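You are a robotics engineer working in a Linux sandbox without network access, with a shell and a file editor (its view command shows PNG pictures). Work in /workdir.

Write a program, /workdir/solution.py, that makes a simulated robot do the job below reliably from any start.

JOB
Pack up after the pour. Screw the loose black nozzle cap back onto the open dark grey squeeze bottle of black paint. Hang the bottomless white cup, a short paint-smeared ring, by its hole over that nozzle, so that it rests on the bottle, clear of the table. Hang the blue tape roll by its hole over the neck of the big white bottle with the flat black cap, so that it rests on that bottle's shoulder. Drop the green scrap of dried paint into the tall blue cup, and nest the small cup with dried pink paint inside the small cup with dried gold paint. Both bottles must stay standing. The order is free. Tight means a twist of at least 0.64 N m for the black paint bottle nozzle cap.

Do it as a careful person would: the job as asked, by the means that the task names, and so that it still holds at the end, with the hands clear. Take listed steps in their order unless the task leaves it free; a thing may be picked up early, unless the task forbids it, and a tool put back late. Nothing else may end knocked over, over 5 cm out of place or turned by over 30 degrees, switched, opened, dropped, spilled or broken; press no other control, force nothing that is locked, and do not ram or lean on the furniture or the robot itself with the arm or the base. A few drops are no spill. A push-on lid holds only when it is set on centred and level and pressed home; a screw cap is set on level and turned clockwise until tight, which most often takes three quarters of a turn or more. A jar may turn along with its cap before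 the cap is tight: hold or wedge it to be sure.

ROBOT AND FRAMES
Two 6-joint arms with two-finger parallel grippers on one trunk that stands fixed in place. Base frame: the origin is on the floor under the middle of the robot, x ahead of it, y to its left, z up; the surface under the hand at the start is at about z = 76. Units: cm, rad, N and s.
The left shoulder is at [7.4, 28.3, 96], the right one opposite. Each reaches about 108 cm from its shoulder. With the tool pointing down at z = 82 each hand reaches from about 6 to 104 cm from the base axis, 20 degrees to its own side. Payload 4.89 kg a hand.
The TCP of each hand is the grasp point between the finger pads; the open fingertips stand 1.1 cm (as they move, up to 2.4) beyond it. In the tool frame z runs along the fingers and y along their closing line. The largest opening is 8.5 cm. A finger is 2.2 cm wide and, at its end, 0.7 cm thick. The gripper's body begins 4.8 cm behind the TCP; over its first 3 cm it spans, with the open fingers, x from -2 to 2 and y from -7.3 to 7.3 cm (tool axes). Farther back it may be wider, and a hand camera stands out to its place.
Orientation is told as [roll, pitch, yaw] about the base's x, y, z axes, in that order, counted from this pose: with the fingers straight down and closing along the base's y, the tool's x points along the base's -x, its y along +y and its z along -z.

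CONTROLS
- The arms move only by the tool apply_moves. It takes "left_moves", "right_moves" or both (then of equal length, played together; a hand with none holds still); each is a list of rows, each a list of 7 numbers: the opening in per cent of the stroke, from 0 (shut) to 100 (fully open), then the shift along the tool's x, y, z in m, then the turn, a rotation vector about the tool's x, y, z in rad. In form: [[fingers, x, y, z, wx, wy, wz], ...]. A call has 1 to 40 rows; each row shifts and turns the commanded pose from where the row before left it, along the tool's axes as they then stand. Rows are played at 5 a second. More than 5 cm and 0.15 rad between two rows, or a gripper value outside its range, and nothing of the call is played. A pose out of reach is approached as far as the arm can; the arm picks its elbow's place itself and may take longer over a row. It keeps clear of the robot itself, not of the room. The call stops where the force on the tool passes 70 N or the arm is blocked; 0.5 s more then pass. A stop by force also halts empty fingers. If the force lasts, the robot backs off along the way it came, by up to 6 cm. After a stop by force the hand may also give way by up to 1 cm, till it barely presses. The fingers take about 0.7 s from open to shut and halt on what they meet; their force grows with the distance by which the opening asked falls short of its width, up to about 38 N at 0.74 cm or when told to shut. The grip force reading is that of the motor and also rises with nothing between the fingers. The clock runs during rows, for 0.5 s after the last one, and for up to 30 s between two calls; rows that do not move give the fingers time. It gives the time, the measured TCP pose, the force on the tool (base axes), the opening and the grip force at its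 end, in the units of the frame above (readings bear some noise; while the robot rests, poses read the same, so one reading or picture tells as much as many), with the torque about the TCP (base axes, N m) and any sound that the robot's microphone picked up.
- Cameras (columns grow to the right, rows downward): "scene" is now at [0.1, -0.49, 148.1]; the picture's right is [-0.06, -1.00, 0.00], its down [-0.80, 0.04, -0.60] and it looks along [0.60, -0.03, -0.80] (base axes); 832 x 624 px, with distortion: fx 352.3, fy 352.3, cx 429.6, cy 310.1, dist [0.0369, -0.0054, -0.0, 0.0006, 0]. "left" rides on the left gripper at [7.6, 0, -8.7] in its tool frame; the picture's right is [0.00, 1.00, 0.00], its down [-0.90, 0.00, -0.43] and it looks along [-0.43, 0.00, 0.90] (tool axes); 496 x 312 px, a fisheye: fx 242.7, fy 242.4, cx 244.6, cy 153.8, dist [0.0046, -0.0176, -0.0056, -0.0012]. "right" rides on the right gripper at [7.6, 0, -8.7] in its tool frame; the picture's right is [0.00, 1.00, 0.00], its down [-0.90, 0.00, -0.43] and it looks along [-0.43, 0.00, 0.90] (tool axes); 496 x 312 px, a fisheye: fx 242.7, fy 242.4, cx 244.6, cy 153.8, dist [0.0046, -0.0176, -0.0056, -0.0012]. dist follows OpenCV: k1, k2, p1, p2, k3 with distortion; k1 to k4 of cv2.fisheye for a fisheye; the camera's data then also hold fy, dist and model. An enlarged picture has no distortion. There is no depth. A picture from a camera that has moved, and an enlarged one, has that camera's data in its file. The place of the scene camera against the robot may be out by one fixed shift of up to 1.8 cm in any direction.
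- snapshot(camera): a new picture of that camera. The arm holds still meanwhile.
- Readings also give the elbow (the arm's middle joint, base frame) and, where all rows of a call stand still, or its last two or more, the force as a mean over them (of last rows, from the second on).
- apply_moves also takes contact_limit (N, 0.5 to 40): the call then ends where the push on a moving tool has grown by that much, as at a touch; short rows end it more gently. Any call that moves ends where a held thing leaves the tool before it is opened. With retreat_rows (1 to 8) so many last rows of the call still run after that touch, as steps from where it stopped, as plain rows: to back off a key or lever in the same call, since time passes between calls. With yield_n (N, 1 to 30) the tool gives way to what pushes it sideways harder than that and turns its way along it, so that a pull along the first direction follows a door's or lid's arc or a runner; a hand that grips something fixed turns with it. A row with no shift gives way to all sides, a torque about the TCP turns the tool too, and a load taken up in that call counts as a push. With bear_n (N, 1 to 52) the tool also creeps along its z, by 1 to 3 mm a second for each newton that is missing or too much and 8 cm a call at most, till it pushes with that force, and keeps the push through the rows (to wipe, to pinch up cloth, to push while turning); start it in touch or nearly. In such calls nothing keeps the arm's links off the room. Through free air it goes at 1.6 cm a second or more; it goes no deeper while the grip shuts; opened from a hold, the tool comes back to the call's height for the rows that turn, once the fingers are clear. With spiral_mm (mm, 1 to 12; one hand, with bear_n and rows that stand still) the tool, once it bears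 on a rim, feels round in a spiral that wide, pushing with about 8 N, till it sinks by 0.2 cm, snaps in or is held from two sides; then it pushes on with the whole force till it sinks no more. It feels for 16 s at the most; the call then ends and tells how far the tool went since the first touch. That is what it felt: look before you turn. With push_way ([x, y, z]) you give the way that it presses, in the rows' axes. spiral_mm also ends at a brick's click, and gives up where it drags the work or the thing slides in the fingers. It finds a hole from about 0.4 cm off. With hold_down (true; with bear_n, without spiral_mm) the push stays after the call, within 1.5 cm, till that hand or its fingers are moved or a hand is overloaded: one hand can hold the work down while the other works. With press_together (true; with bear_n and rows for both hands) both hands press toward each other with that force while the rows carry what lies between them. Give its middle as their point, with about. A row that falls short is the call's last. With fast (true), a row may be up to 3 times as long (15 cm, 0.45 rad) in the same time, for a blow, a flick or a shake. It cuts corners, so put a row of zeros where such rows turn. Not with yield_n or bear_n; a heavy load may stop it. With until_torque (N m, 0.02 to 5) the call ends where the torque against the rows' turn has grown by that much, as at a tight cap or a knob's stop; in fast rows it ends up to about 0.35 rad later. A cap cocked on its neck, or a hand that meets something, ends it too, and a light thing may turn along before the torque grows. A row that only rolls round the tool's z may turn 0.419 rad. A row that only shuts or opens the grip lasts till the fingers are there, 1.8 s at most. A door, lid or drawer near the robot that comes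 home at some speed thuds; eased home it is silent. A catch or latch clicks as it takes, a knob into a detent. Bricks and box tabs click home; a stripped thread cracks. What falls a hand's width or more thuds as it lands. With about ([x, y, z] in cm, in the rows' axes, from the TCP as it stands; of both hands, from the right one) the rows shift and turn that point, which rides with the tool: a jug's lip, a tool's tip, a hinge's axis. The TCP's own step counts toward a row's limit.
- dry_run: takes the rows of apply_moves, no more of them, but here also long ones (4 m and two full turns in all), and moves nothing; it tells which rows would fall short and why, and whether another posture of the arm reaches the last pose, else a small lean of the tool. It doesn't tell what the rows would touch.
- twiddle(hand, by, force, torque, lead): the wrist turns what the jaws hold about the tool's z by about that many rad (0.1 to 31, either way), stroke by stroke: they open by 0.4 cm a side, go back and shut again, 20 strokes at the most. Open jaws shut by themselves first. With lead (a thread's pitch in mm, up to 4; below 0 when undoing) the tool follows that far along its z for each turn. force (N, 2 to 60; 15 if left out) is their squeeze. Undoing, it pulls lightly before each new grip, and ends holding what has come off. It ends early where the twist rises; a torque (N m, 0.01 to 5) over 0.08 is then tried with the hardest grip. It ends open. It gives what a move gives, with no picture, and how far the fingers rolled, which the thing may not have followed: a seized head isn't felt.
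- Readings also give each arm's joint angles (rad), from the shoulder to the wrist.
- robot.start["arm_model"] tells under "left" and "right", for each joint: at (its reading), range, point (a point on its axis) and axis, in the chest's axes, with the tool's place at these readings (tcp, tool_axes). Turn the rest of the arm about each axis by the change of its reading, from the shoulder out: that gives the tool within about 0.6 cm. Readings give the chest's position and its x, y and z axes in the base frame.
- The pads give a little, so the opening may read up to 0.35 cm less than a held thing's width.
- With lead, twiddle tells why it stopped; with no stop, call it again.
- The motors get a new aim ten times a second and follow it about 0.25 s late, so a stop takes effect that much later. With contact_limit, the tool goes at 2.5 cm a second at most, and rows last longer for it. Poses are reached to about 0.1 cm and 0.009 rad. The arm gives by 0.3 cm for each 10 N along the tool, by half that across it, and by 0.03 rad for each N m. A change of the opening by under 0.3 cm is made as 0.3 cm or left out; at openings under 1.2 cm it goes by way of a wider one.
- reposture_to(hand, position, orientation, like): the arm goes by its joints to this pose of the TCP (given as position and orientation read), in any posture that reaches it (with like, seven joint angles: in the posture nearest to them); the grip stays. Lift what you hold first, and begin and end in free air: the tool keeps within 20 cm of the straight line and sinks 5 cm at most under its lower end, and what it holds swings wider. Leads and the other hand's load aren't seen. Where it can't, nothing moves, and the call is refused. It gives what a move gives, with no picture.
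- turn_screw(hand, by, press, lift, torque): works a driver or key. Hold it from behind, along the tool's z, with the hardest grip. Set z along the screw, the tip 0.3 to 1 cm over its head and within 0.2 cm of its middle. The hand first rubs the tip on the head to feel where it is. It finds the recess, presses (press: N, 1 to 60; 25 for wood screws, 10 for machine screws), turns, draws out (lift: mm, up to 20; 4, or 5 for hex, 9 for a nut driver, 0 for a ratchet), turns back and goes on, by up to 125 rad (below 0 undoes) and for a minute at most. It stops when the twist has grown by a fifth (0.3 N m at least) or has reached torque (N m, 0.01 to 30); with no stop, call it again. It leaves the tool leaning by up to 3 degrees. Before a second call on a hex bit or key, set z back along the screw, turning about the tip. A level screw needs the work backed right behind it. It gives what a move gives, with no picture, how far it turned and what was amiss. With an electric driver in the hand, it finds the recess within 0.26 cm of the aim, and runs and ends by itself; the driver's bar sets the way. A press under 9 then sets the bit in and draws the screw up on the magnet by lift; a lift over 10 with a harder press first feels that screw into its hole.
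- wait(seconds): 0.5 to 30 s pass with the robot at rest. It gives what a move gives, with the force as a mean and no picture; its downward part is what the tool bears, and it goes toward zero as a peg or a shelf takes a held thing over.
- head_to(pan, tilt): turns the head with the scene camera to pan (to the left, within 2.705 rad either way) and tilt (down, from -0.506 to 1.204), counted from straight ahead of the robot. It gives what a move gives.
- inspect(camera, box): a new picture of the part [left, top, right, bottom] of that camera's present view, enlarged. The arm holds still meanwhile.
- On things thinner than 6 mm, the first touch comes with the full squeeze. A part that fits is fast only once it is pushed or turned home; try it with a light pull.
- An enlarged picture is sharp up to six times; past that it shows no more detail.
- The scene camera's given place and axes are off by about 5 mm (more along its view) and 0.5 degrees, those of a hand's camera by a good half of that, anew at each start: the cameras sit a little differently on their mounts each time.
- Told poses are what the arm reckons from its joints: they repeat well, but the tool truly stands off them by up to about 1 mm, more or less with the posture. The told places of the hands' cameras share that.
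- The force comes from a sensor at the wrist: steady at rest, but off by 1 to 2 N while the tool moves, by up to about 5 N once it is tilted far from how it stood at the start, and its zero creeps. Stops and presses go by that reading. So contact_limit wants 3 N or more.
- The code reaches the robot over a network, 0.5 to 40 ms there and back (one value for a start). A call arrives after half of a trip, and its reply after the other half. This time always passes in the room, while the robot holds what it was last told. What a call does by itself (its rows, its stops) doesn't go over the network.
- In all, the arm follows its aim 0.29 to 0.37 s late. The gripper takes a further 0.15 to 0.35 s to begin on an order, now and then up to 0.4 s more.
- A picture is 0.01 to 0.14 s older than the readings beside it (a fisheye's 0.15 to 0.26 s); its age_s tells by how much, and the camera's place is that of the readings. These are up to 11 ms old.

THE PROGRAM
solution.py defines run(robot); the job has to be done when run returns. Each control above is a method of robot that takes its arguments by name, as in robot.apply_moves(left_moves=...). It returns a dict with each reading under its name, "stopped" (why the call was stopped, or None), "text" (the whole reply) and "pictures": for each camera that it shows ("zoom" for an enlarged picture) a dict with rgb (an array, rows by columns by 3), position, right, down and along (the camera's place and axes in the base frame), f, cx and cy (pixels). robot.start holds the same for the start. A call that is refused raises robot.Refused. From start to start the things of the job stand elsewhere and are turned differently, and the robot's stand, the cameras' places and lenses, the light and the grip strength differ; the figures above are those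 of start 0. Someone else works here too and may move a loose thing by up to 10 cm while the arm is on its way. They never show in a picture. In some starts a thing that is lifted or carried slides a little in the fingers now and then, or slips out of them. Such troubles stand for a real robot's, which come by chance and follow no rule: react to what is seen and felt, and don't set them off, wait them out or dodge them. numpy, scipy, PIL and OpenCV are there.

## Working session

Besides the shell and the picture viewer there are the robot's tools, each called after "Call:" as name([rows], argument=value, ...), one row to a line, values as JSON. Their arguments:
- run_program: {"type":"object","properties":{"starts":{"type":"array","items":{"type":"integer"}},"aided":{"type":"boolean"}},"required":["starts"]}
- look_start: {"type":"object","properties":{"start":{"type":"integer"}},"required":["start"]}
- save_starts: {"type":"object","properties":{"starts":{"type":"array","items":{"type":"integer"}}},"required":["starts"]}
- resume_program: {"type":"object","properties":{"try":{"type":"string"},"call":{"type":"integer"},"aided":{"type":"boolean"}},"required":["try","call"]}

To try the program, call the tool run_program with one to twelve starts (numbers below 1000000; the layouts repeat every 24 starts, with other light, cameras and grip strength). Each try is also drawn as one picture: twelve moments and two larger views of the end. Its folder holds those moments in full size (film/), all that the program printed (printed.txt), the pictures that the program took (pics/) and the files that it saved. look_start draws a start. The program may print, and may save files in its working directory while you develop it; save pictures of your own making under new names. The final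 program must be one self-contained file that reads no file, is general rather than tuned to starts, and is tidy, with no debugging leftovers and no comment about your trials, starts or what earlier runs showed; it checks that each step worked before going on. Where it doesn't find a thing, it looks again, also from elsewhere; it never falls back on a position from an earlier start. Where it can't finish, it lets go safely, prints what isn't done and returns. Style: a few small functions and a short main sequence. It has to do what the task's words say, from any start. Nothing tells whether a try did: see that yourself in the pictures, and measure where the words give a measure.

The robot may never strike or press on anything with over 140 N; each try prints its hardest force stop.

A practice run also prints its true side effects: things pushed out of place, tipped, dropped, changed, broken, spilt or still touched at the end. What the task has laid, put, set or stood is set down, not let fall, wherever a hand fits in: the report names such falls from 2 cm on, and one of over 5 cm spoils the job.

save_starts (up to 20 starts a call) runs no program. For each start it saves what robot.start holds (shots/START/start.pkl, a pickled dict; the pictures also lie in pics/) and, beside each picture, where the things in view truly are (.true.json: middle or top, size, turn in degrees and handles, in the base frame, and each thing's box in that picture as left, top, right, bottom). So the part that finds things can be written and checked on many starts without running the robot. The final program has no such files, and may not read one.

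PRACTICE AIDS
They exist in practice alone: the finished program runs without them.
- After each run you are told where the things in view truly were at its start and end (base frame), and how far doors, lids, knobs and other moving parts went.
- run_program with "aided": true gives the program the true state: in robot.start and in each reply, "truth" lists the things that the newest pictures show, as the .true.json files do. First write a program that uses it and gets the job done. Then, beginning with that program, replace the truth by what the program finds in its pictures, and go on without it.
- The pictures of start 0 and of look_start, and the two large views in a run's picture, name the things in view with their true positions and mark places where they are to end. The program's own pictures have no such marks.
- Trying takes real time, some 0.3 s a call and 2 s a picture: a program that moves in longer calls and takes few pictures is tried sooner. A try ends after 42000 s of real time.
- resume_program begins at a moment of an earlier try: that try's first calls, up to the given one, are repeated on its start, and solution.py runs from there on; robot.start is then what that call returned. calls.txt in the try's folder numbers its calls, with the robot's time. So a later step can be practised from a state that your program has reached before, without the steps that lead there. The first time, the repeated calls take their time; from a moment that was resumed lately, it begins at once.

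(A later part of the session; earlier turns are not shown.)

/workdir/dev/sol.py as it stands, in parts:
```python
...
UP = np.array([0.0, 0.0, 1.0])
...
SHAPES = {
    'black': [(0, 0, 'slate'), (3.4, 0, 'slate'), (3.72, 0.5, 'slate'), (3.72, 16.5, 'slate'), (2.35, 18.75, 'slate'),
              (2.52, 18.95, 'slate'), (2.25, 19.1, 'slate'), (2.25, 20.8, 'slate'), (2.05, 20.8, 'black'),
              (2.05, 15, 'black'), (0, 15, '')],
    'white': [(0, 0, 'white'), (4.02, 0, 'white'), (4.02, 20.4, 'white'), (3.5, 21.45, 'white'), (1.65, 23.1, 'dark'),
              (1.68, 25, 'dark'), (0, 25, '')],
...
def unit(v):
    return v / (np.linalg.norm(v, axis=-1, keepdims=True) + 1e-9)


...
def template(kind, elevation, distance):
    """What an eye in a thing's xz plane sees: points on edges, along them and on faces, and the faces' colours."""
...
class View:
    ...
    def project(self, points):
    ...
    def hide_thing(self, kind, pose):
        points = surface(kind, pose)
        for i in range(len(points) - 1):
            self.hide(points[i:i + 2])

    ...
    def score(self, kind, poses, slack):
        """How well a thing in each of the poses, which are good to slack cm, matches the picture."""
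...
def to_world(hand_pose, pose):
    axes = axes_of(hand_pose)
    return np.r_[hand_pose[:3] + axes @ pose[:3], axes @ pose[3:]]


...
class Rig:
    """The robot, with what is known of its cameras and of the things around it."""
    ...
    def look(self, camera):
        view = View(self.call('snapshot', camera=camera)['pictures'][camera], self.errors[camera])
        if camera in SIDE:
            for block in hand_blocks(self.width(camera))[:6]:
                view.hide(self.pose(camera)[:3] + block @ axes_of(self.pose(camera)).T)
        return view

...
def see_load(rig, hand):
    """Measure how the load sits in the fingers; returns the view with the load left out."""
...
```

```bash
cd /workdir && cut -c1-200 runs/014_start0/log.txt | head -230
```

```text
survey ((black,white,blue,tape,pink,gold,cap)) #1 t=1
  #2 move left [40.00 51.98 113.98 -0.00 -0.00 0.00] w 8.53 0.1 F [-0.1, -0.4, 0.3] 
  #3 move right [39.88 -52.00 114.06 0.00 -0.00 0.00] w 8.53 0.1 F [0.1, -0.2, 0.5] 
  hunt black (0.58,[40.75 9.75 86.40 0.00 0.00 1.00]) ERR [0.75 -0.25 0.00] tilt 0/0
  hunt white (0.58,[42.74 -10.21 88.50 0.00 0.00 1.00]) ERR [0.74 -0.21 0.10] tilt 0/0
  hunt blue (0.62,[42.91 24.75 81.50 0.00 0.00 1.00]) ERR [0.91 -0.25 0.00] tilt 0/0
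  hunt tape (0.62,[35.70 -27.18 77.22 0.00 0.00 1.00]) ERR [0.70 -0.18 0.02] tilt 0/0
  hunt pink (0.57,[29.96 1.89 78.95 0.00 0.00 1.00]) ERR [0.96 -0.11 -0.05] tilt 0/0
  hunt gold (0.58,[29.76 -12.23 78.97 0.00 0.00 1.00]) ERR [0.76 -0.23 -0.03] tilt 0/0
  hunt cap (0.62,[39.99 37.74 78.20 0.00 0.00 1.00]) ERR [0.99 -0.26 -0.10] tilt 0/0
calibrate () #4 t=7
  #6 move left [40.66 9.77 103.99 -0.01 0.00 -1.57] w 8.53 0.1 F [0.1, -0.5, 0.3] 
  #8 move left [26.82 9.78 103.95 0.00 -0.01 0.00] w 8.53 0.1 F [0.3, -0.4, 0.4] 
  #10 move left [40.75 9.79 104.01 0.00 -0.00 1.58] w 8.53 0.2 F [0.0, 0.0, 0.2] 
  #12 move left [40.06 52.04 113.77 -0.00 -0.01 -0.00] w 8.53 0.0 F [-0.1, -0.8, 0.4] 
  #13 move right [40.84 9.81 104.12 -0.00 0.00 -1.57] w 8.53 0.0 F [0.2, -0.3, 0.0] 
  #15 move right [26.81 9.71 103.99 0.01 -0.01 -0.01] w 8.53 0.0 F [1.0, -0.3, -0.4] 
  #17 move right [40.83 9.83 103.92 0.01 0.01 1.57] w 8.53 0.0 F [-0.5, -0.2, -0.3] 
  #19 move right [39.88 -51.97 114.04 -0.00 -0.00 -0.00] w 8.53 0.0 F [0.3, -0.2, -0.2] 
  cam scene [0.50 0.62 -0.07] [0.01 -0.66 -0.15]
  cam left [0.06 0.15 -0.48] [-0.13 0.00 0.05]
  cam right [0.17 0.09 0.63] [-0.20 0.09 0.21]
   black [40.02 10.02 86.40] ERR [0.02 0.02 0.00] tilt 0/0
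   white [42.03 -9.83 88.50] ERR [0.03 0.17 0.10] tilt 0/0
   blue [42.11 25.06 81.50] ERR [0.11 0.06 0.00] tilt 0/0
   tape [35.25 -26.59 77.22] ERR [0.25 0.41 0.02] tilt 0/0
   pink [29.20 2.11 78.95] ERR [0.20 0.11 -0.05] tilt 0/0
   gold [29.13 -11.84 78.97] ERR [0.13 0.16 -0.03] tilt 0/0
   cap [39.06 38.13 78.20] ERR [0.06 0.13 -0.10] tilt 0/0
bring (cap) #19 t=38
  survey ((cap)) #19 t=38
    hunt cap (0.62,[39.08 38.12 78.20 0.00 0.00 1.00]) ERR [0.08 0.12 -0.10] tilt 0/0
  pick (cap) #20 t=38
    approach (cap,(left,right)) #20 t=38
      choose (left,[39.08 38.12 78.28 0.00 0.00 0.26]) room [2.17] wall 52.92
      #22 move left [38.97 38.04 88.38 -0.00 0.01 0.26] w 7.25 0.0 F [0.4, -0.2, 0.7] 
      track cap 1 (0.60,[39.22 37.90 78.20 0.00 0.00 1.00]) ERR [0.22 -0.10 -0.10] tilt 0/0
      loosen cap (0.60,[39.22 37.90 78.20 0.00 0.00 1.00]) ERR [0.22 -0.10 -0.10] tilt 0/0
      #24 move left [39.26 38.01 82.27 -0.00 0.01 0.26] w 7.25 0.0 F [0.0, -0.3, 0.5] 
      track cap 1 (0.62,[39.20 37.94 78.20 0.00 0.00 1.00]) ERR [0.20 -0.06 -0.10] tilt 0/0
      loosen cap (0.62,[39.20 37.94 78.20 0.00 0.00 1.00]) ERR [0.20 -0.06 -0.10] tilt 0/0
      #26 move left [39.24 37.89 78.25 0.00 -0.01 0.26] w 7.25 0.1 F [-0.1, 0.1, 0.2] 
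      track cap 1 (0.54,[39.14 37.88 78.20 0.00 0.00 1.00]) ERR [0.14 -0.12 -0.10] tilt 0/0
      loosen cap (0.54,[39.14 37.88 78.20 0.00 0.00 1.00]) ERR [0.14 -0.12 -0.10] tilt 0/0
      #28 move left [39.13 37.87 78.25 0.00 -0.01 0.26] w 7.25 0.1 F [-0.1, -0.1, 0.3] 
      -> left
    #29 fingers left [39.14 37.87 78.27 -0.01 -0.00 0.26] w 5.04 37.4 F [0.4, 0.1, 0.3] 
    #30 move left [39.12 37.80 84.27 -0.01 -0.00 0.26] w 5.04 37.3 F [-0.3, -0.1, 0.3] 
    -> left
  deliver (left) #30 t=59
    choose (left,[40.02 10.01 98.07 0.00 -0.00 -0.52]) room [7.80] wall 52.92
    #32 move left [42.77 8.44 105.91 -0.00 0.00 -0.52] w 5.04 37.7 F [-0.1, -0.2, 0.4] 
    see_load (left) #32 t=63
      held [-0.09 -0.08 0.18 0.01 -0.01 -1.00] ERR [0.10 -0.17 -0.17] tilt 1/0
    track black 1 (0.49,[40.10 9.91 86.40 0.00 0.00 1.00]) ERR [0.10 -0.09 0.00] tilt 0/0
    track black 11 (0.49,[40.10 9.91 86.40 0.00 0.00 1.00]) ERR [0.10 -0.09 0.00] tilt 0/0
    #34 move left [40.04 10.08 105.16 0.00 0.01 -0.53] w 5.04 38.0 F [0.5, -0.1, 0.4] 
    #35 move left [40.11 10.04 99.81 0.00 0.01 -0.53] w 5.04 37.5 F [0.2, -0.2, 0.9] 
    #36 move left [40.12 10.02 99.07 0.00 0.01 -0.53] w 5.04 37.7 F [0.3, -0.6, 1.3] stopped in row 5 (left hand): the force on the tool changed  stopped in row 5 (left hand): the force on the tool ch
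    #37 move left [40.10 10.02 106.22 -0.00 0.02 -0.53] w 5.04 37.2 F [0.2, -0.1, 0.3] 
    choose (left,[40.06 10.02 98.18 0.00 0.01 -0.52]) room [7.73] wall 52.92
    #39 move left [42.64 8.54 106.10 0.00 0.01 -0.53] w 5.04 37.8 F [0.1, -0.6, 0.3] 
    see_load (left) #39 t=72
      held [-0.12 -0.12 0.18 0.01 -0.01 -1.00] ERR [0.18 -0.22 -0.19] tilt 1/1
    track black 1 (0.49,[40.14 9.87 86.40 0.00 0.00 1.00]) ERR [0.14 -0.13 0.00] tilt 0/0
    track black 11 (0.49,[40.15 9.87 86.40 0.00 0.00 1.00]) ERR [0.15 -0.13 0.00] tilt 0/0
    #41 move left [40.15 9.99 105.25 -0.00 0.01 -0.52] w 5.04 37.6 F [0.0, -0.2, 0.2] 
    #42 move left [40.04 9.99 99.75 -0.00 0.01 -0.53] w 5.04 37.9 F [0.1, -0.3, 0.3] 
    #43 move left [40.13 10.06 99.08 -0.00 0.01 -0.53] w 5.04 37.6 F [-0.1, -0.6, 0.9] stopped in row 5 (left hand): the force on the tool changed  stopped in row 5 (left hand): the force on the tool 
    #44 move left [40.04 9.99 106.18 0.00 0.01 -0.52] w 5.04 37.1 F [0.3, -0.3, -0.1] 
    choose (left,[40.11 10.03 98.19 0.00 0.01 -0.52]) room [7.75] wall 52.92
    #46 move left [42.73 8.45 106.18 0.00 0.01 -0.53] w 5.04 37.3 F [-0.1, -0.4, 0.3] 
    see_load (left) #46 t=81
      held [-0.11 -0.09 0.19 0.01 -0.02 -1.00] ERR [0.18 -0.18 -0.22] tilt 1/1
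    track black 1 (0.52,[40.06 9.89 86.40 0.00 0.00 1.00]) ERR [0.06 -0.11 0.00] tilt 0/0
    track black 11 (0.52,[40.06 9.89 86.40 0.00 0.00 1.00]) ERR [0.06 -0.11 0.00] tilt 0/0
    #48 move left [39.98 10.13 105.23 -0.00 0.01 -0.52] w 5.04 37.5 F [0.6, -0.5, 0.4] 
    #49 move left [40.00 10.00 99.88 -0.00 0.01 -0.53] w 5.04 37.5 F [0.3, -0.1, 0.6] 
    #50 move left [40.00 10.02 98.15 0.01 0.01 -0.53] w 5.0 37.4 F [-0.4, 0.1, 1.2] 
    let_go (left,6.50) #50 t=87
      #51 fingers left [40.01 10.02 98.15 0.01 0.01 -0.53] w 6.49 0.1 F [0.1, -0.5, 0.5] 
      #52 move left [39.98 10.02 106.14 0.01 0.01 -0.53] w 6.49 0.1 F [0.0, -0.4, 0.2] 
  arrived (cap) #52 t=90
    #53 move left [43.12 9.84 108.98 0.00 0.00 0.01] w 8.48 0.0 F [-0.2, -0.6, 0.5] 
    track cap 2 (0.51,[39.70 10.58 98.00 0.00 0.00 1.00]) ERR [-0.10 0.28 -0.10] tilt 0/0
    loosen cap (0.51,[39.70 10.58 98.00 0.00 0.00 1.00]) ERR [-0.10 0.28 -0.10] tilt 0/0
    track cap 2 (0.53,[39.23 10.21 98.70 -0.34 -0.04 0.94]) ERR [-0.57 -0.09 0.60] tilt 20/0
    loosen cap (0.53,[39.23 10.21 98.70 -0.34 -0.04 0.94]) ERR [-0.57 -0.09 0.60] tilt 20/0
    -> False
  pick (cap) #54 t=92
    approach (cap,(left,right)) #54 t=92
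      choose (left,[39.16 10.20 98.76 0.00 -0.38 0.11]) room [9.30] wall 52.92
      #56 move left [35.43 9.80 108.04 -0.01 -0.39 0.11] w 7.2 0.2 F [0.0, -0.2, 0.2] 
      track cap 1 (0.37,[38.56 10.22 98.70 -0.34 -0.01 0.94]) ERR [-1.24 -0.08 0.60] tilt 20/0
      track cap 11 (0.56,[40.04 10.36 97.95 0.00 0.00 1.00]) ERR [0.24 0.06 -0.15] tilt 0/0
      loosen cap (0.56,[40.04 10.36 97.95 0.00 0.00 1.00]) ERR [0.24 0.06 -0.15] tilt 0/0
      #58 move left [35.43 9.81 108.02 -0.00 -0.38 0.11] w 7.2 0.1 F [-0.1, -0.2, 0.1] 
      choose (left,[40.04 10.36 98.03 0.00 0.00 -0.52]) room [7.76] wall 52.92
      #60 move left [40.06 10.36 108.05 0.00 -0.00 -0.52] w 7.2 0.0 F [-0.2, -0.5, 0.0] 
      track cap 1 (0.51,[39.92 10.26 97.95 0.00 0.00 1.00]) ERR [0.12 -0.04 -0.15] tilt 0/0
      loosen cap (0.51,[39.92 10.26 97.95 0.00 0.00 1.00]) ERR [0.12 -0.04 -0.15] tilt 0/0
      #62 move left [39.92 10.34 102.04 -0.00 0.01 -0.52] w 7.2 0.2 F [0.2, -0.4, 0.4] 
      track cap 1 (0.52,[39.92 10.19 97.95 0.00 0.00 1.00]) ERR [0.12 -0.11 -0.15] tilt 0/0
      loosen cap (0.52,[39.92 10.19 97.95 0.00 0.00 1.00]) ERR [0.12 -0.11 -0.15] tilt 0/0
      #64 move left [39.90 10.29 98.00 0.00 -0.00 -0.52] w 7.2 0.0 F [-0.3, -0.7, 0.5] 
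      track cap 1 (0.56,[39.88 10.17 97.95 0.00 0.00 1.00]) ERR [0.08 -0.13 -0.15] tilt 0/0
      loosen cap (0.56,[39.88 10.17 97.95 0.00 0.00 1.00]) ERR [0.08 -0.13 -0.15] tilt 0/0
      #66 move left [39.93 10.10 98.03 0.00 -0.00 -0.52] w 7.2 0.0 F [0.3, -0.7, 0.4] 
      -> left
    #67 fingers left [39.92 10.12 98.06 0.00 0.00 -0.52] w 5.0 37.4 F [0.4, 0.1, 0.4] 
    #68 move left [39.85 10.13 104.09 0.00 0.00 -0.52] w 5.0 37.2 F [0.1, -0.5, 0.1] 
    -> left
  deliver (left) #68 t=110
    choose (left,[40.10 9.84 98.11 0.00 0.00 -0.52]) room [7.69] wall 52.92
    #70 move left [42.70 8.33 106.10 0.00 0.00 -0.52] w 5.0 38.0 F [-0.1, -0.7, 0.7] 
    see_load (left) #70 t=112
      held [0.09 -0.08 0.03 0.01 -0.00 -1.00] ERR [0.08 -0.20 -0.13] tilt 1/0
    track black 1 (0.51,[40.35 10.21 86.40 0.00 0.00 1.00]) ERR [0.05 -0.09 0.00] tilt 0/0
    track black 11 (0.51,[40.35 10.21 86.40 0.00 0.00 1.00]) ERR [0.05 -0.09 0.00] tilt 0/0
    #72 move left [40.51 10.26 104.99 -0.01 0.01 -0.52] w 5.0 37.3 F [0.3, -0.6, -0.1] 
    #73 move left [40.46 10.30 99.63 0.00 0.02 -0.52] w 5.0 37.3 F [0.1, -0.6, 0.5] 
    #74 move left [40.46 10.29 98.99 0.00 0.02 -0.52] w 5.0 37.2 F [0.1, -0.7, 0.9] stopped in row 5 (left hand): the force on the tool changed  stopped in row 5 (left hand): the force on the tool cha
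    #75 move left [40.40 10.30 106.01 -0.00 0.02 -0.52] w 5.0 37.0 F [0.1, -0.5, -0.1] 
    choose (left,[40.46 10.24 98.02 0.00 0.01 -0.52]) room [7.49] wall 52.92
    #77 move left [43.07 8.73 106.01 -0.00 0.01 -0.52] w 5.0 37.2 F [-0.1, -0.3, 0.0] 
    see_load (left) #77 t=121
      held [0.05 -0.10 0.02 0.01 -0.01 -1.00] ERR [0.08 -0.23 -0.20] tilt 0/0
    track black 1 (0.51,[40.38 10.20 86.40 0.00 0.00 1.00]) ERR [0.08 -0.10 0.00] tilt 0/0
    track black 11 (0.51,[40.38 10.20 86.40 0.00 0.00 1.00]) ERR [0.08 -0.10 0.00] tilt 0/0
    #79 move left [40.50 10.24 105.04 0.00 0.01 -0.52] w 5.0 37.1 F [0.2, -0.4, 0.4] 
    #80 move left [40.42 10.20 99.70 -0.00 0.01 -0.52] w 5.0 37.7 F [-0.1, -0.4, 0.4] 
    #81 move left [40.50 10.23 98.06 0.00 0.00 -0.52] w 5.0 37.4 F [0.4, -0.1, 0.9] 
    let_go (left,6.50) #81 t=127
      #82 fingers left [40.49 10.23 98.06 0.00 0.00 -0.52] w 6.49 0.1 F [0.1, -0.5, 0.4] 
      #83 move left [40.52 10.25 106.01 0.00 0.00 -0.52] w 6.49 0.0 F [-0.3, -0.4, 0.0] 
  arrived (cap) #83 t=130
    #84 move left [43.39 10.19 109.02 0.00 0.00 0.00] w 8.48 0.1 F [-0.1, -0.4, 0.1] 
    track cap 2 (0.51,[40.53 10.39 98.00 0.00 0.00 1.00]) ERR [0.13 -0.01 -0.10] tilt 0/0
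    loosen cap (0.51,[40.53 10.39 98.00 0.00 0.00 1.00]) ERR [0.13 -0.01 -0.10] tilt 0/0
    track cap 2 (0.52,[39.82 10.40 98.70 -0.34 0.02 0.94]) ERR [-0.58 0.00 0.60] tilt 20/0
    loosen cap (0.52,[39.82 10.40 98.70 -0.34 0.02 0.94]) ERR [-0.58 0.00 0.60] tilt 20/0
    -> False
  pick (cap) #85 t=132
    approach (cap,(left,right)) #85 t=132
      choose (left,[39.75 10.40 98.76 0.00 -0.38 -0.05]) room [9.47] wall 52.92
      #87 move left [36.00 10.64 108.06 0.00 -0.38 -0.05] w 7.2 0.0 F [0.0, -0.9, 0.5] 
      track cap 1 (0.38,[39.20 10.52 98.70 -0.34 0.05 0.94]) ERR [-1.20 0.12 0.60] tilt 20/0
      track cap 11 (0.55,[40.71 10.39 97.96 0.00 0.00 1.00]) ERR [0.31 -0.01 -0.14] tilt 0/0
      loosen cap (0.55,[40.71 10.39 97.96 0.00 0.00 1.00]) ERR [0.31 -0.01 -0.14] tilt 0/0
      #89 move left [36.01 10.63 108.05 0.00 -0.38 -0.05] w 7.2 0.1 F [-0.1, -0.7, 0.3] 
      choose (left,[40.71 10.39 98.04 0.00 0.00 -0.52]) room [7.13] wall 52.92
      #91 move left [40.71 10.36 107.95 -0.00 -0.01 -0.53] w 7.2 0.1 F [-0.4, -0.5, 0.5] 
      track cap 1 (0.53,[40.55 10.33 97.96 0.00 0.00 1.00]) ERR [0.15 -0.07 -0.14] tilt 0/0
      loosen cap (0.53,[40.55 10.33 97.96 0.00 0.00 1.00]) ERR [0.15 -0.07 -0.14] tilt 0/0
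      #93 move left [40.59 10.33 102.08 0.00 0.01 -0.53] w 7.2 0.1 F [0.3, -0.4, 0.8] 
      track cap 1 (0.53,[40.51 10.28 97.96 0.00 0.00 1.00]) ERR [0.11 -0.12 -0.14] tilt 0/0
      loosen cap (0.53,[40.51 10.28 97.96 0.00 0.00 1.00]) ERR [0.11 -0.12 -0.14] tilt 0/0
      #95 move left [40.54 10.23 98.05 -0.00 -0.01 -0.52] w 7.2 0.1 F [0.3, -0.5, 0.7] 
      track cap 1 (0.51,[40.50 10.28 97.96 0.00 0.00 1.00]) ERR [0.10 -0.12 -0.14] tilt 0/0
      loosen cap (0.51,[40.50 10.28 97.96 0.00 0.00 1.00]) ERR [0.10 -0.12 -0.14] tilt 0/0
      #97 move left [40.54 10.32 98.07 0.01 0.00 -0.53] w 7.2 0.0 F [-0.2, -0.5, 0.2] 
      -> left
    #98 fingers left [40.53 10.31 98.09 0.00 0.00 -0.53] w 5.0 38.0 F [-0.1, -0.5, 0.5] 
    #99 move left [40.50 10.31 104.12 0.00 0.00 -0.53] w 5.0 37.7 F [0.2, -0.7, 0.2] 
    -> left
  deliver (left) #99 t=150
    choose (left,[40.41 10.23 98.13 0.00 -0.00 -0.52]) room [7.61] wall 52.92
    #101 move left [43.06 8.75 106.07 0.00 0.00 -0.53] w 5.0 37.3 F [-0.5, -0.3, 0.4] 
    see_load (left) #101 t=151
      held [-0.06 -0.08 0.16 0.01 -0.01 -1.00] ERR [0.17 -0.15 -0.19] tilt 1/0
    track black 1 (0.51,[40.94 10.81 86.40 0.00 0.00 1.00]) ERR [0.04 -0.09 0.00] tilt 0/0
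    track black 11 (0.51,[40.94 10.81 86.40 0.00 0.00 1.00]) ERR [0.04 -0.09 0.00] tilt 0/0
    #103 move left [40.91 10.86 105.16 -0.01 0.01 -0.53] w 5.0 38.1 F [0.0, -0.6, 0.5] 
    #104 move left [40.91 10.93 99.78 0.00 0.01 -0.52] w 5.0 37.7 F [0.0, -0.6, 0.1] 
    #105 move left [40.93 10.92 99.08 0.00 0.01 -0.53] w 5.0 37.3 F [0.3, -0.3, 0.8] stopped in row 5 (left hand): the force on the tool changed  stopped in row 5 (left hand): the force on the tool ch
    #106 move left [40.90 11.03 106.14 -0.00 0.01 -0.53] w 5.0 37.6 F [-0.3, -0.3, -0.3] 
    choose (left,[40.93 10.91 98.16 0.00 0.01 -0.52]) room [7.05] wall 52.92
    #108 move left [43.56 9.43 106.18 -0.00 0.01 -0.53] w 5.0 37.6 F [0.2, -0.8, 0.6] 
    see_load (left) #108 t=160
      held [-0.06 -0.08 0.14 0.01 -0.00 -1.00] ERR [0.17 -0.17 -0.16] tilt 0/0
    track black 1 (0.50,[40.90 10.83 86.40 0.00 0.00 1.00]) ERR [0.00 -0.07 0.00] tilt 0/0
    track black 11 (0.50,[40.92 10.80 86.40 0.00 0.00 1.00]) ERR [0.02 -0.10 0.00] tilt 0/0
    #110 move left [40.89 10.87 105.11 0.00 0.01 -0.52] w 5.0 37.9 F [0.0, -0.6, 0.2] 
    #111 move left [40.93 10.86 99.76 0.00 0.01 -0.53] w 5.0 37.6 F [0.2, -0.8, 0.8] 
    #112 move left [40.92 10.88 98.12 -0.00 0.01 -0.53] w 5.0 37.7 F [0.1, -0.3, -0.8] stopped in row 6 (left hand): the force on the tool changed  stopped in row 6 (left hand): the force on the tool 
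    let_go (left,6.50) #112 t=167
      #113 fingers left [40.92 10.88 98.13 -0.00 0.01 -0.53] w 6.49 0.1 F [0.0, -0.7, 0.4] 
      #114 move left [40.87 10.90 106.15 -0.00 0.01 -0.53] w 6.49 0.1 F [-0.1, -0.6, 0.3] 
  arrived (cap) #114 t=170
    #115 move left [43.95 10.83 108.98 0.00 -0.00 0.00] w 8.48 0.0 F [-0.3, -0.4, 0.2] 
    track cap 2 (0.50,[40.92 10.98 98.00 0.00 0.00 1.00]) ERR [0.22 -0.02 -0.10] tilt 0/0
    loosen cap (0.57,[40.28 11.03 98.36 -0.34 0.03 0.94]) ERR [-0.42 0.03 0.26] tilt 20/0
    track cap 2 (0.52,[40.20 10.92 98.70 -0.34 -0.07 0.94]) ERR [-0.50 -0.08 0.60] tilt 20/0
    loosen cap (0.52,[40.20 10.92 98.70 -0.34 -0.07 0.94]) ERR [-0.50 -0.08 0.60] tilt 20/0
    -> False
  pick (cap) #116 t=172
    approach (cap,(left,right)) #116 t=172
      choose (left,[40.22 11.04 98.41 0.00 -0.38 -0.10]) room [9.55] wall 52.92
      #118 move left [36.46 11.49 107.71 -0.00 -0.38 -0.10] w 7.2 0.1 F [0.0, -0.6, 0.0] 
      track cap 1 (0.44,[39.68 11.17 98.36 -0.34 0.06 0.94]) ERR [-1.02 0.17 0.26] tilt 20/0
      loosen cap (0.52,[39.29 11.17 98.17 -0.53 0.04 0.85]) ERR [-1.41 0.17 0.07] tilt 32/0
      #120 move left [37.75 11.29 101.98 -0.00 -0.38 -0.10] w 7.2 0.1 F [0.0, -0.7, 0.0] 
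      track cap 1 (0.29,[39.10 11.19 98.17 -0.53 0.07 0.85]) ERR [-1.60 0.19 0.07] tilt 32/0
      track cap 11 (0.43,[41.43 10.89 97.61 0.00 0.00 1.00]) ERR [0.73 -0.11 -0.49] tilt 0/0
      loosen cap (0.55,[40.90 10.94 98.08 -0.01 -0.00 1.00]) ERR [0.20 -0.06 -0.02] tilt 0/0
      #122 move left [35.84 11.53 106.79 -0.00 -0.38 -0.10] w 7.2 0.2 F [-0.1, -0.8, 0.1] 
      choose (left,[40.91 10.94 98.16 0.00 0.00 -0.52]) room [6.93] wall 52.92
      #124 move left [40.85 10.87 108.16 0.01 0.00 -0.52] w 7.2 0.2 F [-0.1, -0.1, 0.1] 
      track cap 1 (0.43,[40.84 11.18 98.08 -0.01 -0.00 1.00]) ERR [0.14 0.18 -0.02] tilt 0/0
      loosen cap (0.51,[40.32 11.58 98.31 -0.18 0.34 0.92]) ERR [-0.38 0.58 0.21] tilt 23/0
      #126 move left [40.86 10.87 108.37 0.01 0.00 -0.52] w 7.2 0.0 F [0.0, -0.4, -0.4] 
      choose (left,[40.31 11.60 98.38 0.00 -0.38 -1.09]) room [6.29] wall 52.92
      #128 move left [38.57 14.97 107.70 0.00 -0.39 -1.09] w 7.2 0.1 F [-0.4, -1.0, 0.0] 
      track cap 1 (0.38,[40.32 11.96 98.31 -0.15 0.35 0.92]) ERR [-0.38 0.96 0.21] tilt 23/0
      track cap 11 (0.51,[41.07 10.42 97.49 0.00 0.00 1.00]) ERR [0.37 -0.58 -0.61] tilt 0/0
      loosen cap (0.51,[41.07 10.42 97.49 0.00 0.00 1.00]) ERR [0.37 -0.58 -0.61] tilt 0/0
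      #130 move left [38.57 14.96 107.70 0.00 -0.39 -1.09] w 7.2 0.0 F [-0.3, -1.2, -0.2] 
      choose (left,[41.07 10.42 97.57 0.00 0.00 -0.52]) room [6.77] wall 52.92
      #132 move left [41.06 10.42 107.52 -0.01 0.00 -0.52] w 7.2 0.0 F [0.2, -0.5, -0.2] 
      track cap 1 (0.47,[41.01 10.79 97.49 0.00 0.00 1.00]) ERR [0.31 -0.21 -0.61] tilt 0/0
      loosen cap (0.47,[41.01 10.79 97.49 0.00 0.00 1.00]) ERR [0.31 -0.21 -0.61] tilt 0/0
      #134 move left [41.08 10.77 101.55 0.00 0.01 -0.52] w 7.2 0.1 F [0.0, -0.5, 0.5] 
      track cap 1 (0.44,[41.01 10.71 97.49 0.00 0.00 1.00]) ERR [0.31 -0.29 -0.61] tilt 0/0
      loosen cap (0.44,[41.01 10.71 97.49 0.00 0.00 1.00]) ERR [0.31 -0.29 -0.61] tilt 0/0
      #136 move left [41.04 10.79 97.57 -0.00 -0.01 -0.52] w 7.2 0.1 F [0.2, -0.7, 0.4] 
      track cap 1 (0.33,[41.03 10.66 97.49 0.00 0.00 1.00]) ERR [0.33 -0.34 -0.61] tilt 0/0
      track cap 11 (0.33,[41.03 10.66 97.49 0.00 0.00 1.00]) ERR [0.33 -0.34 -0.61] tilt 0/0
      loosen cap (0.55,[40.83 10.84 97.99 0.01 -0.01 1.00]) ERR [0.13 -0.16 -0.11] tilt 1/0
      #138 move left [40.82 10.77 98.02 0.01 0.00 -0.52] w 7.2 0.0 F [0.2, -0.6, -0.1] 
      -> left
```

```bash
cd /workdir && ls runs/014_start0 | head -30; cat dev/mont.py; cat > dev/dbg.py <<'EOF'
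import sys, pickle, numpy as np, cv2, glob
sys.path.insert(0, '/workdir/dev')
import sol
from sol import *
N = {'black':'black paint bottle','ring':'bottomless plastic cup','tape':'masking tape','white':'bottle of titanium white acrylic','scrap':'dried paint skin','blue':'blue rinsing cup','pink':'used cup with dried pink paint','gold':'used cup with dried gold paint','cap':'black paint bottle nozzle cap'}
class R:
    start = {}
def load(path):
    reply, truth, readings, errors, things, loads, wall = pickle.load(open(path, 'rb'))
    camera = path.split('/')[-1].split('_')[1]
    rig = Rig(R); rig.readings = readings; rig.errors = errors; rig.things = things; rig.loads = loads; rig.wall = wall
    rig.call = lambda *a, **k: reply
    return rig, camera, {k: truth[n] for k, n in N.items() if n in truth}, reply
def draw(view, items, scale=2):
    im = cv2.resize(view.picture['rgb'], None, fx=scale, fy=scale, interpolation=cv2.INTER_CUBIC)
    for kind, pose, col in items:
        way = unit(view.place - pose[:3]); axis = pose[3:]; d = np.linalg.norm(view.place - pose[:3])
        side = unit(np.cross(axis, way + 1e-6)); fr = np.stack([np.cross(side, axis), side, axis])
        pts, n, _ = template(kind, float(np.arcsin(np.clip(way @ axis, -1, 1))), float(d))
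        u, v = view.project(pose[:3] + pts[:n] @ fr)
        for a, b in zip(u, v): cv2.circle(im, (int((a + .5) * scale), int((b + .5) * scale)), 1, col, -1)
    return im
def save(path, ims, cols=2):
    h = max(i.shape[0] for i in ims); w = max(i.shape[1] for i in ims)
    out = np.zeros((h * ((len(ims) + cols - 1) // cols), w * cols, 3), np.uint8)
    for i, im in enumerate(ims): out[i // cols * h:i // cols * h + im.shape[0], i % cols * w:i % cols * w + im.shape[1]] = im
    cv2.imwrite(path, out[..., ::-1])
EOF
cat > /tmp/a.py <<'EOF'
import sys; sys.path.insert(0,'/workdir/dev')
from dbg import *
ims=[]
for f in ['c033_left_see_load','c054_left_arrived']:
    rig,cam,T,_=load(f'runs/014_start0/{f}.pkl'); v=rig.look(cam)
    ims.append(draw(v,[],2)[100:624,200:800])
    it=[('black',np.r_[T['black']['centre'],UP],(255,0,0)),('cap',np.r_[T['cap']['centre'],UP],(0,255,0))]
    ims.append(draw(v,it,2)[100:624,200:800])
save('/tmp/o.png',ims)
EOF
python /tmp/a.py
```

```text
c004_scene_viewpoints.pkl
c005_scene_calibrate.pkl
c007_left_calibrate.pkl
c009_left_calibrate.pkl
c011_left_calibrate.pkl
c014_right_calibrate.pkl
c016_right_calibrate.pkl
c018_right_calibrate.pkl
c020_scene_viewpoints.pkl
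c023_left_approach.pkl
c025_left_approach.pkl
c027_left_approach.pkl
c033_left_see_load.pkl
c040_left_see_load.pkl
c047_left_see_load.pkl
c054_left_arrived.pkl
c057_left_approach.pkl
c061_left_approach.pkl
c063_left_approach.pkl
c065_left_approach.pkl
c071_left_see_load.pkl
c078_left_see_load.pkl
c085_left_arrived.pkl
c088_left_approach.pkl
c092_left_approach.pkl
c094_left_approach.pkl
c096_left_approach.pkl
c102_left_see_load.pkl
c109_left_see_load.pkl
c116_left_arrived.pkl
import sys
from PIL import Image, ImageDraw
def mont(files,out,cols=4,w=480,h=360):
    rows=(len(files)+cols-1)//cols
    W=Image.new('RGB',(cols*w,rows*h))
    for i,f in enumerate(files):
        im=Image.open(f).convert('RGB'); s=min(w/im.width,h/im.height); im=im.resize((int(im.width*s),int(im.height*s)),Image.LANCZOS)
        ImageDraw.Draw(im).text((2,2),'/'.join(f.split('/')[-3:])[-40:],fill=(255,255,0))
        W.paste(im,((i%cols)*w,(i//cols)*h))
    W.save(out)
if __name__=='__main__':
    mont(sys.argv[5:],sys.argv[1],int(sys.argv[2]),int(sys.argv[3]),int(sys.argv[4]))
```

View /tmp/o.png

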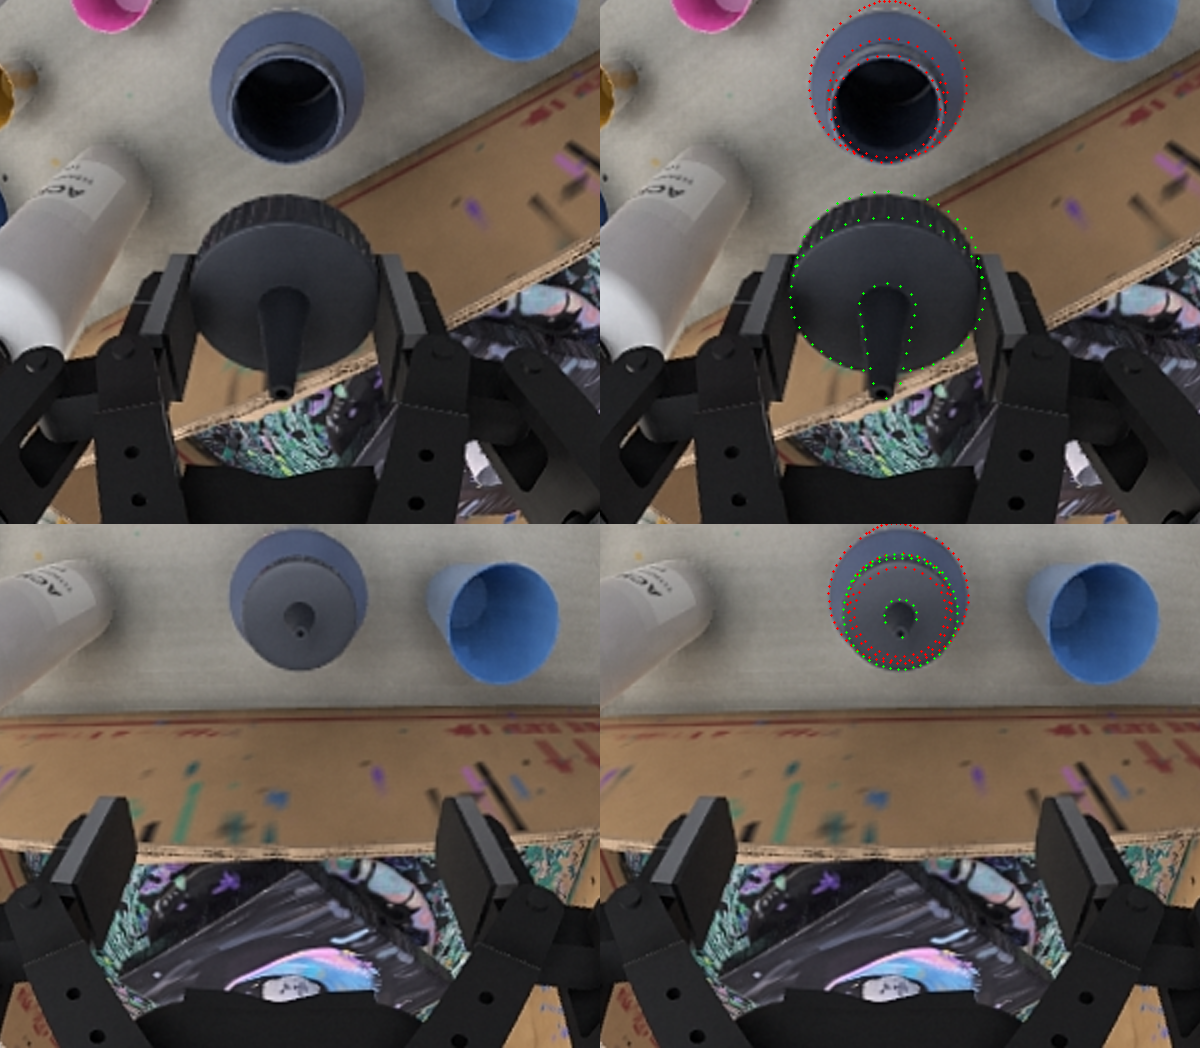

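```bash
cd /workdir && cat > /tmp/a.py <<'EOF'
import sys; sys.path.insert(0,'/workdir/dev')
from dbg import *
V=[]
for f in sorted(glob.glob('runs/014_start0/c*_calibrate.pkl')+glob.glob('runs/014_start0/c*see_load.pkl')[:]):
    rig,cam,T,_=load(f)
    rig2,_,_,_=load('runs/014_start0/c033_left_see_load.pkl'); rig.errors=rig2.errors
    if cam=='scene' or 'black' not in T: continue
    v=rig.look(cam)
    if rig.loads: v.hide_thing('cap',to_world(rig.pose(cam),rig.loads[cam][1]))
    V.append((f,v,np.r_[T['black']['centre'],UP]))
V=V[:11]
def prof(p):
    r,z1,r2,z2,r3,z3,rn,ri,top=p
    return [(0,0,'slate'),(3.4,0,'slate'),(r,0.5,'slate'),(r,z1,'slate'),(r2,z2,'slate'),(r3,z3,'slate'),(rn,z3+0.15,'slate'),(rn,top,'slate'),(ri,top,'black'),(ri,15,'black'),(0,15,'')]
def ev(p,show=False):
    sol.SHAPES['black']=prof(p); template.cache_clear(); out=[]
    g=np.stack(np.meshgrid(*[np.arange(-.3,.31,.05)]*2),-1).reshape(-1,2)
    for f,v,t in V:
        t=t.copy(); t[2]=76+p[-1]/2
        P=t+np.c_[g,np.zeros((len(g),4))]; s=v.score('black',P,0.03); out.append(s.max())
        if show: print(f[-24:],round(s.max(),2),g[s.argmax()].round(2))
    return np.mean(out)
p=np.array([3.72,16.5,2.35,18.75,2.52,18.95,2.25,2.05,20.8]); b=ev(p,True); print(b)
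for st in (.2,.1,.05):
    for rep in range(2):
        for i in range(len(p)):
            for d in (st,-st):
                while True:
                    q=p.copy(); q[i]+=d*(1 if i in(1,3,5,8) else .5)
                    if q[7]>=q[6] or q[3]>=q[5]: break
                    s=ev(q)
                    if s>b+1e-3: p,b=q,s
                    else: break
    print(p.round(2),b)
ev(p,True)
save('/tmp/o.png',[draw(v,[('black',t,(255,0,0))],3)[0:600,400:1100] for f,v,t in (V[1],V[7])])
EOF
time python /tmp/a.py
```

```text
/c007_left_calibrate.pkl 0.49 [-0.   -0.25]
/c009_left_calibrate.pkl 0.5 [-0.05 -0.05]
/c011_left_calibrate.pkl 0.48 [ 0.1 -0. ]
c014_right_calibrate.pkl 0.5 [0.05 0.15]
c016_right_calibrate.pkl 0.57 [-0.05  0.05]
c018_right_calibrate.pkl 0.5 [0.05 0.05]
0/c033_left_see_load.pkl 0.48 [ 0.1 -0.1]
0/c040_left_see_load.pkl 0.49 [ 0.15 -0.15]
0/c047_left_see_load.pkl 0.52 [ 0.05 -0.1 ]
0/c071_left_see_load.pkl 0.51 [ 0.05 -0.1 ]
0/c078_left_see_load.pkl 0.5 [ 0.1 -0.1]
0.5042019107125022
[ 3.72 16.3   2.35 18.75  2.52 18.95  2.15  2.05 20.6 ] 0.5464303981174122
[ 3.72 16.3   2.35 18.75  2.52 18.85  2.1   2.1  20.7 ] 0.5649619535966353
[ 3.72 16.3   2.35 18.75  2.52 18.85  2.1   2.1  20.7 ] 0.5649619535966353
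/c007_left_calibrate.pkl 0.58 [-0.  -0.3]
/c009_left_calibrate.pkl 0.53 [ 0.05 -0.05]
/c011_left_calibrate.pkl 0.56 [0.1  0.05]
c014_right_calibrate.pkl 0.57 [0.05 0.1 ]
c016_right_calibrate.pkl 0.6 [0.1  0.05]
c018_right_calibrate.pkl 0.55 [0.05 0.15]
0/c033_left_see_load.pkl 0.53 [ 0.2 -0.1]
0/c040_left_see_load.pkl 0.56 [ 0.2  -0.15]
0/c047_left_see_load.pkl 0.6 [ 0.05 -0.15]
0/c071_left_see_load.pkl 0.58 [ 0.1  -0.15]
0/c078_left_see_load.pkl 0.57 [ 0.1 -0.1]
real	0m4.954s
user	0m4.956s
sys	0m0.146s
```

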